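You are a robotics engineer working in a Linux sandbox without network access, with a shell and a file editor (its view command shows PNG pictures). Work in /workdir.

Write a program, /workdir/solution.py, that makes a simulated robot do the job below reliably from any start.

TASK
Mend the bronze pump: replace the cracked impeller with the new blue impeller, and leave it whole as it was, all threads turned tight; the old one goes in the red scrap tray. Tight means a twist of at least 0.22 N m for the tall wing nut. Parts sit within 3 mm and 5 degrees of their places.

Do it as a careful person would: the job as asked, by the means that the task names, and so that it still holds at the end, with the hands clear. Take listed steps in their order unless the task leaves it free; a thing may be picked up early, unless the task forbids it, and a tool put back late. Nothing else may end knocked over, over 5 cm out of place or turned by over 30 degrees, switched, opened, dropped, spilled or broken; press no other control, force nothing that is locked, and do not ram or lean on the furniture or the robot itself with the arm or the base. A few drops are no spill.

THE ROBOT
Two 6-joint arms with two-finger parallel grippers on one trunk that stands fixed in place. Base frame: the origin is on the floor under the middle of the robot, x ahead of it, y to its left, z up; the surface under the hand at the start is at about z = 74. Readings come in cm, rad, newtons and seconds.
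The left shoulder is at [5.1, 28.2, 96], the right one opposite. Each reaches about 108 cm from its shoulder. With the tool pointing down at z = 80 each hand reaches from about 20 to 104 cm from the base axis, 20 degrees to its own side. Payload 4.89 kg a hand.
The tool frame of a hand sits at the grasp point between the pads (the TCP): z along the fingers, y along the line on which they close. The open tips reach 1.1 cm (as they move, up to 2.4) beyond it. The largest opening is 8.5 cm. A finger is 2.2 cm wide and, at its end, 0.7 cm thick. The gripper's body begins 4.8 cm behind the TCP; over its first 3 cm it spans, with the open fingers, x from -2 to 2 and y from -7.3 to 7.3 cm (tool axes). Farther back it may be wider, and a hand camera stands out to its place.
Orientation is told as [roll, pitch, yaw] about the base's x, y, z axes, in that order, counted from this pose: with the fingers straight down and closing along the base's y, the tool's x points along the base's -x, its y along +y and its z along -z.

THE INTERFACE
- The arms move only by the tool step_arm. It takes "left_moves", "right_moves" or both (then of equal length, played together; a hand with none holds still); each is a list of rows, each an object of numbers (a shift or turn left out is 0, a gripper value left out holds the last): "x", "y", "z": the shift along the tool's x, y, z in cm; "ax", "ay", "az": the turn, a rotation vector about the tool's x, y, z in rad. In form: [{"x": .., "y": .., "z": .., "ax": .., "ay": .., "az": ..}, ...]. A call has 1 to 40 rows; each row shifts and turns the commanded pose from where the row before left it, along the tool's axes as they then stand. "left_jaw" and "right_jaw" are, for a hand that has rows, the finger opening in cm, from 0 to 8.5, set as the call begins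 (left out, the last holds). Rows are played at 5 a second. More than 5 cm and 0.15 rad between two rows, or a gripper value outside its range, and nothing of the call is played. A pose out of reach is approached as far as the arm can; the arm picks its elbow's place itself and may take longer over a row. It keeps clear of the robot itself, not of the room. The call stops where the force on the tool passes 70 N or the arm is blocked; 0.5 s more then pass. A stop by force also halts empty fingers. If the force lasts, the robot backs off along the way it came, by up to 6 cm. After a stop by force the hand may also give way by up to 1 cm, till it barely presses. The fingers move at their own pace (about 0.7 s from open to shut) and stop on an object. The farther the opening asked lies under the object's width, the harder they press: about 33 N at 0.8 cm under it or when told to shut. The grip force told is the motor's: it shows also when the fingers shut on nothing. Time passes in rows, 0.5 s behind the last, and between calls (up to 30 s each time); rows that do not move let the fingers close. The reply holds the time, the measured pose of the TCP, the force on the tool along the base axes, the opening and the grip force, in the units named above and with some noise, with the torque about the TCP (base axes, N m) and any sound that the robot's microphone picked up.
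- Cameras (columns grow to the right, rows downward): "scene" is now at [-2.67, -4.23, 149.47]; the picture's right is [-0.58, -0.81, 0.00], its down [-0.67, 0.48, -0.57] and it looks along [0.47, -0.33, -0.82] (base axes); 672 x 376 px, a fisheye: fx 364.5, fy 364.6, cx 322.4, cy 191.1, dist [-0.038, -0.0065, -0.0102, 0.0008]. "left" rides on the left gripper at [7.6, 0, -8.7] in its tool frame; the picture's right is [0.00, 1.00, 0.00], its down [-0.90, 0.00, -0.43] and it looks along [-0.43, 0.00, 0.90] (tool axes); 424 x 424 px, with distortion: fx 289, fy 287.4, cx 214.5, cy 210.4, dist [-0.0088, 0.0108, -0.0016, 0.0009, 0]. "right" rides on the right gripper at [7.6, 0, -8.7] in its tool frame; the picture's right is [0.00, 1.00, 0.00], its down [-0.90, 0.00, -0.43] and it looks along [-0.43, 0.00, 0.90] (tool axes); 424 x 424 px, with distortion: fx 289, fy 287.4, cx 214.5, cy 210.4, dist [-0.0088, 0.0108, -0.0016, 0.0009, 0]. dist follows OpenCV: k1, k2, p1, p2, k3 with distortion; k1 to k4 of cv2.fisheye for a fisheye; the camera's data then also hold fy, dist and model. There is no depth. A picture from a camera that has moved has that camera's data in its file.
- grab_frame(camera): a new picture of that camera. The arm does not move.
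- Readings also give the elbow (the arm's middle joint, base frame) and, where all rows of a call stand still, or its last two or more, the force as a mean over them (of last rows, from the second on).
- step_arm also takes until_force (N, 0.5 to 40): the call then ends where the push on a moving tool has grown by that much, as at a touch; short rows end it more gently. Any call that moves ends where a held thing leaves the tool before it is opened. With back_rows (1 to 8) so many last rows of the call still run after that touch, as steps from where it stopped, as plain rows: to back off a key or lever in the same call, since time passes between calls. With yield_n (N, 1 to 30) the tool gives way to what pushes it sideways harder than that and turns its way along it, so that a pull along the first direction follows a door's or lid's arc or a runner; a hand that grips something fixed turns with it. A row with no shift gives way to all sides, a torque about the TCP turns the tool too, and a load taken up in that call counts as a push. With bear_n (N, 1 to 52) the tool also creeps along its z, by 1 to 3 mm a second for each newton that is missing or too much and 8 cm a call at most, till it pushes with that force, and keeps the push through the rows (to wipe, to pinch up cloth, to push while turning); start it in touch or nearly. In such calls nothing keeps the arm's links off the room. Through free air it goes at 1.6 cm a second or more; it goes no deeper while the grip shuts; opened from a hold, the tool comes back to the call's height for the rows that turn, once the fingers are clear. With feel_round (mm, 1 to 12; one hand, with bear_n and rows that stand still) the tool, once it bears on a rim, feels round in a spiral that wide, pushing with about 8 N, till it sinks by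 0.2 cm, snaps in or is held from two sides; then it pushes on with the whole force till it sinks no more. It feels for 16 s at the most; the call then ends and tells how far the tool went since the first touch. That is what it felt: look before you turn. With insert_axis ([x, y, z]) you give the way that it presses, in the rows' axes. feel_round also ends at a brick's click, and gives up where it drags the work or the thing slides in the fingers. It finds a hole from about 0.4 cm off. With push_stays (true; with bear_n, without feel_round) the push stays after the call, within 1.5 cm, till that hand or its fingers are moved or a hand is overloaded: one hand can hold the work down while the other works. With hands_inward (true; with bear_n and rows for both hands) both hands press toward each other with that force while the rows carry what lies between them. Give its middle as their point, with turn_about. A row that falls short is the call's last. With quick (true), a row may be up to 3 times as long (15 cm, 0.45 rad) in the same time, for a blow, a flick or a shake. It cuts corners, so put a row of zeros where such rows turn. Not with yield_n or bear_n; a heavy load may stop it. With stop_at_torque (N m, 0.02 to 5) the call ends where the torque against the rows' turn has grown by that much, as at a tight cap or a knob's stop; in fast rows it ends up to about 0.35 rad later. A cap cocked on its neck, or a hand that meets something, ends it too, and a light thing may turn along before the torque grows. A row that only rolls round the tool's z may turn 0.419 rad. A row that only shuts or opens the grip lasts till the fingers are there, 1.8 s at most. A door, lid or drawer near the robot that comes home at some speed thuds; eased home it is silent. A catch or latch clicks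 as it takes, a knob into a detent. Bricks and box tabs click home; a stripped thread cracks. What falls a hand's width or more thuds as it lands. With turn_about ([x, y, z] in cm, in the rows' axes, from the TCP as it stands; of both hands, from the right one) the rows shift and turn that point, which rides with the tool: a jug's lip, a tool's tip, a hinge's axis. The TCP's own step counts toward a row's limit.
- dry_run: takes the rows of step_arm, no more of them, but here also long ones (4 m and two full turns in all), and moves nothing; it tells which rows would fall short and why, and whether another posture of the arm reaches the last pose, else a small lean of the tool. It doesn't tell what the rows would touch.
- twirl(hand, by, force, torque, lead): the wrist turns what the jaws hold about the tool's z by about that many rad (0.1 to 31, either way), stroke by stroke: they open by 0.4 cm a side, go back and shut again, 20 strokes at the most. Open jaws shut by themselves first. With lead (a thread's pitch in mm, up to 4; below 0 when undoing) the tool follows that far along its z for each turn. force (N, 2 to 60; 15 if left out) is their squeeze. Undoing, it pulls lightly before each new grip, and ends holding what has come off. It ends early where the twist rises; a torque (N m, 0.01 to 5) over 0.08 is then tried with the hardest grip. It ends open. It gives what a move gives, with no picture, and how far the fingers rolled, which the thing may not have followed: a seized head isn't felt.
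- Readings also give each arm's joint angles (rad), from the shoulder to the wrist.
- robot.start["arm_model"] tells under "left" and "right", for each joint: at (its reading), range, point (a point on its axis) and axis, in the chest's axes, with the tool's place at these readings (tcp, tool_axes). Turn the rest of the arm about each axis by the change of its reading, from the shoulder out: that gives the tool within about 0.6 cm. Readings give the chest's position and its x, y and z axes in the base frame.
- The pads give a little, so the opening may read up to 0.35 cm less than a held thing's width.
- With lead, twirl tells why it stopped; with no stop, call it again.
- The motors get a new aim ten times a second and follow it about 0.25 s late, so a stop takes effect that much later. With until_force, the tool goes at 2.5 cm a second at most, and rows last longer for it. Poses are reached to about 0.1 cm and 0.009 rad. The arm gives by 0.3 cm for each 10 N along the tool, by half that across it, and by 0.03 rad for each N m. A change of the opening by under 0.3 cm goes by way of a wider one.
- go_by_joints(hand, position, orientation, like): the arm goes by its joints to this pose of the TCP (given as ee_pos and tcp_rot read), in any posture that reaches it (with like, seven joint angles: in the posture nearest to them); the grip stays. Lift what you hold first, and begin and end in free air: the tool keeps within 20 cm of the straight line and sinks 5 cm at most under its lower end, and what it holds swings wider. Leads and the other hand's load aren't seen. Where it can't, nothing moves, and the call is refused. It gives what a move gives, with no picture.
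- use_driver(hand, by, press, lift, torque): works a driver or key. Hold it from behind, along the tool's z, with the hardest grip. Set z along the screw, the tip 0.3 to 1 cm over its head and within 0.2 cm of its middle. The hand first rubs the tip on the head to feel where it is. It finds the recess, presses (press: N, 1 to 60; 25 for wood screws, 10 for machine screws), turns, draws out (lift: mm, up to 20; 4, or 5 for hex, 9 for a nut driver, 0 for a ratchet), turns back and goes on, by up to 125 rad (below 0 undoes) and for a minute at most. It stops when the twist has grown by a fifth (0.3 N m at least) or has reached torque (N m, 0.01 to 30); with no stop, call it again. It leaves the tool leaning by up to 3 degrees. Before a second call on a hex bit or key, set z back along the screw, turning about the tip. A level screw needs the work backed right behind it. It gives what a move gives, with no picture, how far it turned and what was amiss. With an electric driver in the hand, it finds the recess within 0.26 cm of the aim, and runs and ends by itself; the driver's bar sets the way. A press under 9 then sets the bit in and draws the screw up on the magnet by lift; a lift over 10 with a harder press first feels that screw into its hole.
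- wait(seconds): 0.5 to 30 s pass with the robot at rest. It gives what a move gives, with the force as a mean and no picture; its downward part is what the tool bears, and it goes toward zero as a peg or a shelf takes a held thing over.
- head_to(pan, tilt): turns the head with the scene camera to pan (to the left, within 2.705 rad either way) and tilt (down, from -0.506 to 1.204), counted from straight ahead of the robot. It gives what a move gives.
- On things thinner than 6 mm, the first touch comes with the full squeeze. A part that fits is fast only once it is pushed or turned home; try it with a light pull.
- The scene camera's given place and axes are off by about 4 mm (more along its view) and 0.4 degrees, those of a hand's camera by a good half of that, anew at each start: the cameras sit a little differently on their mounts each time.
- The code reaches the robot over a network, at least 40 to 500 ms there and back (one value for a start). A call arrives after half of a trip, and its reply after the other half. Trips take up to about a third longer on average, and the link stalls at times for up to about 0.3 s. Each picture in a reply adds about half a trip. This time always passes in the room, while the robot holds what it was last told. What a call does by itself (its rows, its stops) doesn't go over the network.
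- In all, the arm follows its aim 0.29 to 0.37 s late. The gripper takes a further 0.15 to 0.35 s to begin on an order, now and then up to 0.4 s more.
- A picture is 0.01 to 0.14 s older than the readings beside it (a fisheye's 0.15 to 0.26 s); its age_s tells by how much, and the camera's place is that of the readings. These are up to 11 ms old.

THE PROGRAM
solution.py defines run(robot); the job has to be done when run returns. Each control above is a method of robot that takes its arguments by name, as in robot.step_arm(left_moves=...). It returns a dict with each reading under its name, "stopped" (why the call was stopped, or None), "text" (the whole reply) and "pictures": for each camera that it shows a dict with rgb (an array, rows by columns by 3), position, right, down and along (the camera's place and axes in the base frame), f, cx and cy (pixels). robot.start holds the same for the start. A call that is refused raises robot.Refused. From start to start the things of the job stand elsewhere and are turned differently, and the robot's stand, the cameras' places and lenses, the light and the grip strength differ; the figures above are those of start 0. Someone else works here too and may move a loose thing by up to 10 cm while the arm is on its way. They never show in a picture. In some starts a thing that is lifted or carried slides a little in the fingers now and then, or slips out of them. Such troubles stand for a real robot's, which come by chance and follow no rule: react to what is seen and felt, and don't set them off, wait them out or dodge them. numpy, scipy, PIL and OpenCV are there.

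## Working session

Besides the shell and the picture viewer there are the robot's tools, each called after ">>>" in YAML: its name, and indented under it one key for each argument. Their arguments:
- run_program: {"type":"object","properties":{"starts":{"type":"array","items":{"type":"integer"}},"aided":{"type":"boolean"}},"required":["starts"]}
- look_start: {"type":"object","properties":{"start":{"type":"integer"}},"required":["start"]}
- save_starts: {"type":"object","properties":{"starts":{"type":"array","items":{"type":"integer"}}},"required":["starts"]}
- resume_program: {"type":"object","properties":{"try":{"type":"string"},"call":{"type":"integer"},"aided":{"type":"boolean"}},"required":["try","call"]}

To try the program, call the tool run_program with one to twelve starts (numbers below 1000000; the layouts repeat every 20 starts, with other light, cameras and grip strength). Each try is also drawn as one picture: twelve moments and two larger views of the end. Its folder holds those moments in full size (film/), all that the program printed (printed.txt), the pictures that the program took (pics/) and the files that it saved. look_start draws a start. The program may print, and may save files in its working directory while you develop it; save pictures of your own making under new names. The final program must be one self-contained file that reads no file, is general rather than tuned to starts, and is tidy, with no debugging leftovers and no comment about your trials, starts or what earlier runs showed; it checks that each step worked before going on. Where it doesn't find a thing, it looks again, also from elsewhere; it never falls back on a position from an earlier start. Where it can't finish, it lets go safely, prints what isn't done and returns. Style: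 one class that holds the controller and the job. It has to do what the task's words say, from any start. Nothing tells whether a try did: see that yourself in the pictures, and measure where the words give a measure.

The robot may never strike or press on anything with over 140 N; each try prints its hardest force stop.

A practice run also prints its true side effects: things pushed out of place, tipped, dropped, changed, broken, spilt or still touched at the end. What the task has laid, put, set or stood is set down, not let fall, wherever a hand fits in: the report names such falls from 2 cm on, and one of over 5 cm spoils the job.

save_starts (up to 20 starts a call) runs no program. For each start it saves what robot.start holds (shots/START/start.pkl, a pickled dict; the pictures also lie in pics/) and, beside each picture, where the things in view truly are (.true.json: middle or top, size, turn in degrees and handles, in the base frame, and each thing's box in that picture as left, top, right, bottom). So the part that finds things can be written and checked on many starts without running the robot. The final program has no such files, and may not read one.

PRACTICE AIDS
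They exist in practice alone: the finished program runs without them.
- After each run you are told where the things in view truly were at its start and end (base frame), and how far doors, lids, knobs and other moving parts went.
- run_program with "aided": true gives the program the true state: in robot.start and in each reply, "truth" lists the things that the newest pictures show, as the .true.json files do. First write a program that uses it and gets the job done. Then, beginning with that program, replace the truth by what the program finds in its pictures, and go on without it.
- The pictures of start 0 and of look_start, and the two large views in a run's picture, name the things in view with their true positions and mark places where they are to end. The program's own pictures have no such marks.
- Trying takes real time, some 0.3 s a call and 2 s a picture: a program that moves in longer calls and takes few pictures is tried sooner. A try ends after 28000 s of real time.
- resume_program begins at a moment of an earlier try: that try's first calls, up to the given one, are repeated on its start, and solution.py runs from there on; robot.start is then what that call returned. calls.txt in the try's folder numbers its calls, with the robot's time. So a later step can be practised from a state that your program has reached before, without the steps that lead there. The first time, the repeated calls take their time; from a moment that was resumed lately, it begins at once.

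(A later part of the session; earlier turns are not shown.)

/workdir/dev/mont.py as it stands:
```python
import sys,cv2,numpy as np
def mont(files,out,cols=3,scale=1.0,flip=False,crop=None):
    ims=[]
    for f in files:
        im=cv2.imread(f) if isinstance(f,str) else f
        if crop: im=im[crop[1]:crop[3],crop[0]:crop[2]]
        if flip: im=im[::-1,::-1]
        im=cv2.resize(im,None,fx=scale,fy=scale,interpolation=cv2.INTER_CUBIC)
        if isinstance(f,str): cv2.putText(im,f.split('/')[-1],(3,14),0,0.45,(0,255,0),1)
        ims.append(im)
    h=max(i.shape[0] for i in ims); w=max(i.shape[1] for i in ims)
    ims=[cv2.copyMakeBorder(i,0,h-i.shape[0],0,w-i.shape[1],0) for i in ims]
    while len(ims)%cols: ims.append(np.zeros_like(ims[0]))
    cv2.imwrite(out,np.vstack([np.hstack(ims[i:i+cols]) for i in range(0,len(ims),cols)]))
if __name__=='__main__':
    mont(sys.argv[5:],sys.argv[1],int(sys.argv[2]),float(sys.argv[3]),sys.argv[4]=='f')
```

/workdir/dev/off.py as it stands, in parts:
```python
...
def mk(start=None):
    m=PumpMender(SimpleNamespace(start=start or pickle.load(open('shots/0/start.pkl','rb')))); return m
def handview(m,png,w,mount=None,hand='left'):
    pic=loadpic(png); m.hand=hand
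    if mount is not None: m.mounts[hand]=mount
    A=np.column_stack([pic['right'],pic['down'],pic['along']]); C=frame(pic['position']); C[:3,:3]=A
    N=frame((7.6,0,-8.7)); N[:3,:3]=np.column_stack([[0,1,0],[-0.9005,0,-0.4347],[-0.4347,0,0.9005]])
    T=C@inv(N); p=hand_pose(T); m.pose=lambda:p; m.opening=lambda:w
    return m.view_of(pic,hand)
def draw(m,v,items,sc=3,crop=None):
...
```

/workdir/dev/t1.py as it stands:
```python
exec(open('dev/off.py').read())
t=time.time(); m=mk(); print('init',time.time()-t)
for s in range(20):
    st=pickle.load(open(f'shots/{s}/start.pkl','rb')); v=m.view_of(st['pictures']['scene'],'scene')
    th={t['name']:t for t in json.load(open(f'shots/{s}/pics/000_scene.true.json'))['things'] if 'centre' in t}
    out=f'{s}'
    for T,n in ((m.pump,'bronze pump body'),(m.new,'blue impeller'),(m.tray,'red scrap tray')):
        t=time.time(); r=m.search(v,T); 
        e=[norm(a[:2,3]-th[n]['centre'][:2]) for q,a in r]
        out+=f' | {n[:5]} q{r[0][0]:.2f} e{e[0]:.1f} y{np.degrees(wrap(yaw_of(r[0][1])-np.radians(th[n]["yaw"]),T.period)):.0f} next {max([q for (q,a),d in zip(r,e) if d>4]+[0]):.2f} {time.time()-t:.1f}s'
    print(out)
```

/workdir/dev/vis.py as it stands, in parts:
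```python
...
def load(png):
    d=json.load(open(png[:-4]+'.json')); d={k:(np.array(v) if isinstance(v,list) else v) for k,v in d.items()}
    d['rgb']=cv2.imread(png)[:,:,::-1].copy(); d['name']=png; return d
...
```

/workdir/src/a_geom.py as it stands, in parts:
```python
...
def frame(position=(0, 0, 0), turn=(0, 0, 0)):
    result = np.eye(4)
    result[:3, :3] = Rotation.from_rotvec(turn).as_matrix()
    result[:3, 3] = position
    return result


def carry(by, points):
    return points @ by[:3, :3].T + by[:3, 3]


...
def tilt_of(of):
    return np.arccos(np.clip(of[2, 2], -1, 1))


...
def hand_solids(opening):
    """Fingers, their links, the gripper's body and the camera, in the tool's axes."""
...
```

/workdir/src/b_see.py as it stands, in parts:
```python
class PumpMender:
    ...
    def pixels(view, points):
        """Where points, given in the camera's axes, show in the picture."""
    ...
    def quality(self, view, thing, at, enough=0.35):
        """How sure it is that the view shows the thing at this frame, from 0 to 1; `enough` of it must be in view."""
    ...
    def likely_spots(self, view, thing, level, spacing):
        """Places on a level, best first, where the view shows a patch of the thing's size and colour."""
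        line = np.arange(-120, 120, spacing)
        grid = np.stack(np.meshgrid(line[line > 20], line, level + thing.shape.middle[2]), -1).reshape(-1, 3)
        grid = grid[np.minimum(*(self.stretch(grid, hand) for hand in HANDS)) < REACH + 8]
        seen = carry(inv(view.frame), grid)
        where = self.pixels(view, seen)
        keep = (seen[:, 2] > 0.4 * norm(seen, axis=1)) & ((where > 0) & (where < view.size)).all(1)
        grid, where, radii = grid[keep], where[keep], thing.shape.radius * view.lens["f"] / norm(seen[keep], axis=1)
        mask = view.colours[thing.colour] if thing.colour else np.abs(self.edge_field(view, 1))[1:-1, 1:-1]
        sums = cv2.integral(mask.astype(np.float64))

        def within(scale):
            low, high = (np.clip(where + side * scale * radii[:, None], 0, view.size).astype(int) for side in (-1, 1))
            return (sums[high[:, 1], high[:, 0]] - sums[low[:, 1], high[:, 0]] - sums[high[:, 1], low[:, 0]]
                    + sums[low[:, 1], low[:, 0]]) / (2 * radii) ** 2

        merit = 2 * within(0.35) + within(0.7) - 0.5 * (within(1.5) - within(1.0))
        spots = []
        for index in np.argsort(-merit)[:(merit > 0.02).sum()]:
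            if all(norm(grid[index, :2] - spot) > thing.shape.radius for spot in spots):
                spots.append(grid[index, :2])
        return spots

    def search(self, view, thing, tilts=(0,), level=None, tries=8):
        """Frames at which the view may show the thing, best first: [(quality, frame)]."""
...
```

```bash
cd /workdir && python3 - <<'EOF'
s=open('src/b_see.py').read()
s=s.replace("merit = 2 * within(0.35) + within(0.7) - 0.5 * (within(1.5) - within(1.0))","merit = 3 * within(0.4) + within(0.7) - (within(1.5) - within(1.0))")
open('src/b_see.py','w').write(s)
EOF
python3 dev/t1.py | cut -c1-130
cat > dev/t3.py <<'EOF'
exec(open('dev/off.py').read())
x=np.load('dev/cam0b.npy'); MT=frame(x[:3],x[3:])
m=mk(); P0=frame((61.7,4,74),(0,0,-PI/2)); m.pump.frame=P0
ims=[]
def show(v,th,at):
    im=draw(m,v,[(th,at)],2)
    for S in hand_solids(m.opening())[:4]:
        Q=carry(inv(v.frame)@v.tool,S); 
        H=ConvexHull(S)
        for a,b in [(S[i],S[j]) for s in H.simplices for i,j in ((s[0],s[1]),(s[1],s[2]),(s[0],s[2]))]:
            L=carry(inv(v.frame)@v.tool,np.linspace(a,b,20)); L=L[L[:,2]>2]
            if len(L)>1: cv2.polylines(im,[(m.pixels(v,L)*2).astype(np.int32)],False,(0,200,0),1)
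    ims.append(im)
v=handview(m,'runs/002_start0/pics/022_left.png',8.5,MT); show(v,m.pump,P0); print(m.quality(v,m.pump,P0))
for n in m.nuts: n.fitted=False
v=handview(m,'runs/007_start0/pics/150_left.png',3.27,MT); show(v,m.pump,P0); print(m.quality(v,m.pump,P0))
m.cover.fitted=False
v=handview(m,'runs/008_start0/pics/182_left.png',2.15,MT); show(v,m.old,P0@m.old.seat); print(m.quality(v,m.pump,P0),m.quality(v,m.old,P0@m.old.seat))
v=handview(m,'runs/007_start0/pics/141_left.png',4.8,MT); t=time.time(); r=m.search(v,m.nuts[0],(0,1.8)); print(time.time()-t,[(round(q,2),a[:3,3].round(2),round(tilt_of(a),1)) for q,a in r]); show(v,m.nuts[0],r[0][1])
mont(ims,'pics/m1.png',2)
EOF
python3 dev/t3.py
```

```text
init 0.26122617721557617
0 | bronz q0.66 e1.2 y-0 next 0.44 1.5s | blue  q0.43 e1.2 y2 next 0.14 0.6s | red s q0.88 e0.8 y-1 next 0.55 0.8s
1 | bronz q0.69 e1.7 y0 next 0.35 1.4s | blue  q0.46 e1.4 y-1 next 0.20 0.6s | red s q0.90 e1.4 y-1 next 0.44 0.7s
2 | bronz q0.67 e0.8 y-0 next 0.35 1.3s | blue  q0.19 e2.9 y-9 next 0.13 0.6s | red s q0.88 e0.7 y-2 next 0.46 0.8s
3 | bronz q0.63 e0.5 y-0 next 0.39 1.3s | blue  q0.39 e0.3 y-1 next 0.18 0.5s | red s q0.90 e0.1 y-1 next 0.49 0.8s
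4 | bronz q0.67 e0.7 y-0 next 0.42 1.2s | blue  q0.41 e0.5 y-1 next 0.12 0.5s | red s q0.91 e0.8 y0 next 0.53 0.7s
5 | bronz q0.70 e0.8 y-0 next 0.37 1.3s | blue  q0.42 e0.9 y-2 next 0.15 0.6s | red s q0.89 e0.6 y-2 next 0.43 0.9s
6 | bronz q0.64 e0.7 y-0 next 0.35 1.3s | blue  q0.33 e0.5 y-1 next 0.14 0.6s | red s q0.91 e0.2 y-1 next 0.44 0.7s
7 | bronz q0.61 e0.7 y1 next 0.48 1.2s | blue  q0.49 e0.5 y1 next 0.17 0.5s | red s q0.89 e0.6 y-1 next 0.55 0.9s
8 | bronz q0.64 e1.6 y0 next 0.32 1.3s | blue  q0.38 e1.4 y-2 next 0.18 0.6s | red s q0.88 e1.5 y-2 next 0.48 0.8s
9 | bronz q0.64 e1.2 y1 next 0.34 1.3s | blue  q0.46 e1.0 y-1 next 0.15 0.6s | red s q0.86 e1.2 y4 next 0.56 0.8s
10 | bronz q0.64 e0.6 y-0 next 0.36 1.3s | blue  q0.42 e0.4 y-0 next 0.26 0.5s | red s q0.90 e0.1 y-1 next 0.51 0.7s
11 | bronz q0.63 e0.8 y1 next 0.37 1.3s | blue  q0.34 e0.9 y-1 next 0.21 0.5s | red s q0.90 e0.6 y2 next 0.48 0.7s
12 | bronz q0.67 e1.3 y0 next 0.46 1.3s | blue  q0.44 e1.0 y-1 next 0.24 0.6s | red s q0.90 e1.3 y-0 next 0.51 0.8s
13 | bronz q0.64 e0.8 y1 next 0.29 1.2s | blue  q0.43 e0.7 y1 next 0.23 0.5s | red s q0.90 e1.0 y-0 next 0.46 0.7s
14 | bronz q0.65 e0.6 y1 next 0.29 1.2s | blue  q0.43 e0.5 y0 next 0.23 0.5s | red s q0.90 e0.7 y-1 next 0.39 0.7s
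15 | bronz q0.69 e0.6 y0 next 0.29 1.2s | blue  q0.46 e0.7 y-1 next 0.28 0.5s | red s q0.89 e0.8 y-1 next 0.41 0.7s
16 | bronz q0.65 e1.4 y0 next 0.32 1.1s | blue  q0.39 e1.0 y-2 next 0.13 0.5s | red s q0.92 e1.1 y2 next 0.47 0.7s
17 | bronz q0.63 e1.3 y-0 next 0.33 1.4s | blue  q0.46 e0.8 y-2 next 0.24 0.7s | red s q0.91 e0.8 y-1 next 0.51 0.7s
18 | bronz q0.63 e1.0 y1 next 0.42 1.3s | blue  q0.34 e1.2 y-1 next 0.20 0.5s | red s q0.94 e1.2 y2 next 0.48 0.7s
19 | bronz q0.66 e1.1 y0 next 0.42 1.2s | blue  q0.40 e0.9 y-0 next 0.14 0.5s | red s q0.90 e0.9 y-1 next 0.47 0.7s
0.8695310395048861
0.7673370599667255
0.8414475763533238 0.5463333222637135
1.7658710479736328 [(np.float64(0.59), array([58.12, 20.02, 74.  ]), np.float64(0.0)), (np.float64(0.47), array([51.98, 19.97, 74.  ]), np.float64(0.0)), (np.float64(0.04), array([56.97, 10.93, 74.94]), np.float64(1.8)), (0.0, array([71.41, 12.77, 74.  ]), np.float64(0.0)), (0.0, array([70.85, 27.7 , 74.  ]), np.float64(0.0)), (0.0, array([71.96, 17.19, 74.  ]), np.float64(0.0)), (0.0, array([71.96, 23.28, 74.  ]), np.float64(0.0)), (0.0, array([71.96, 35.45, 74.  ]), np.float64(0.0))]
```

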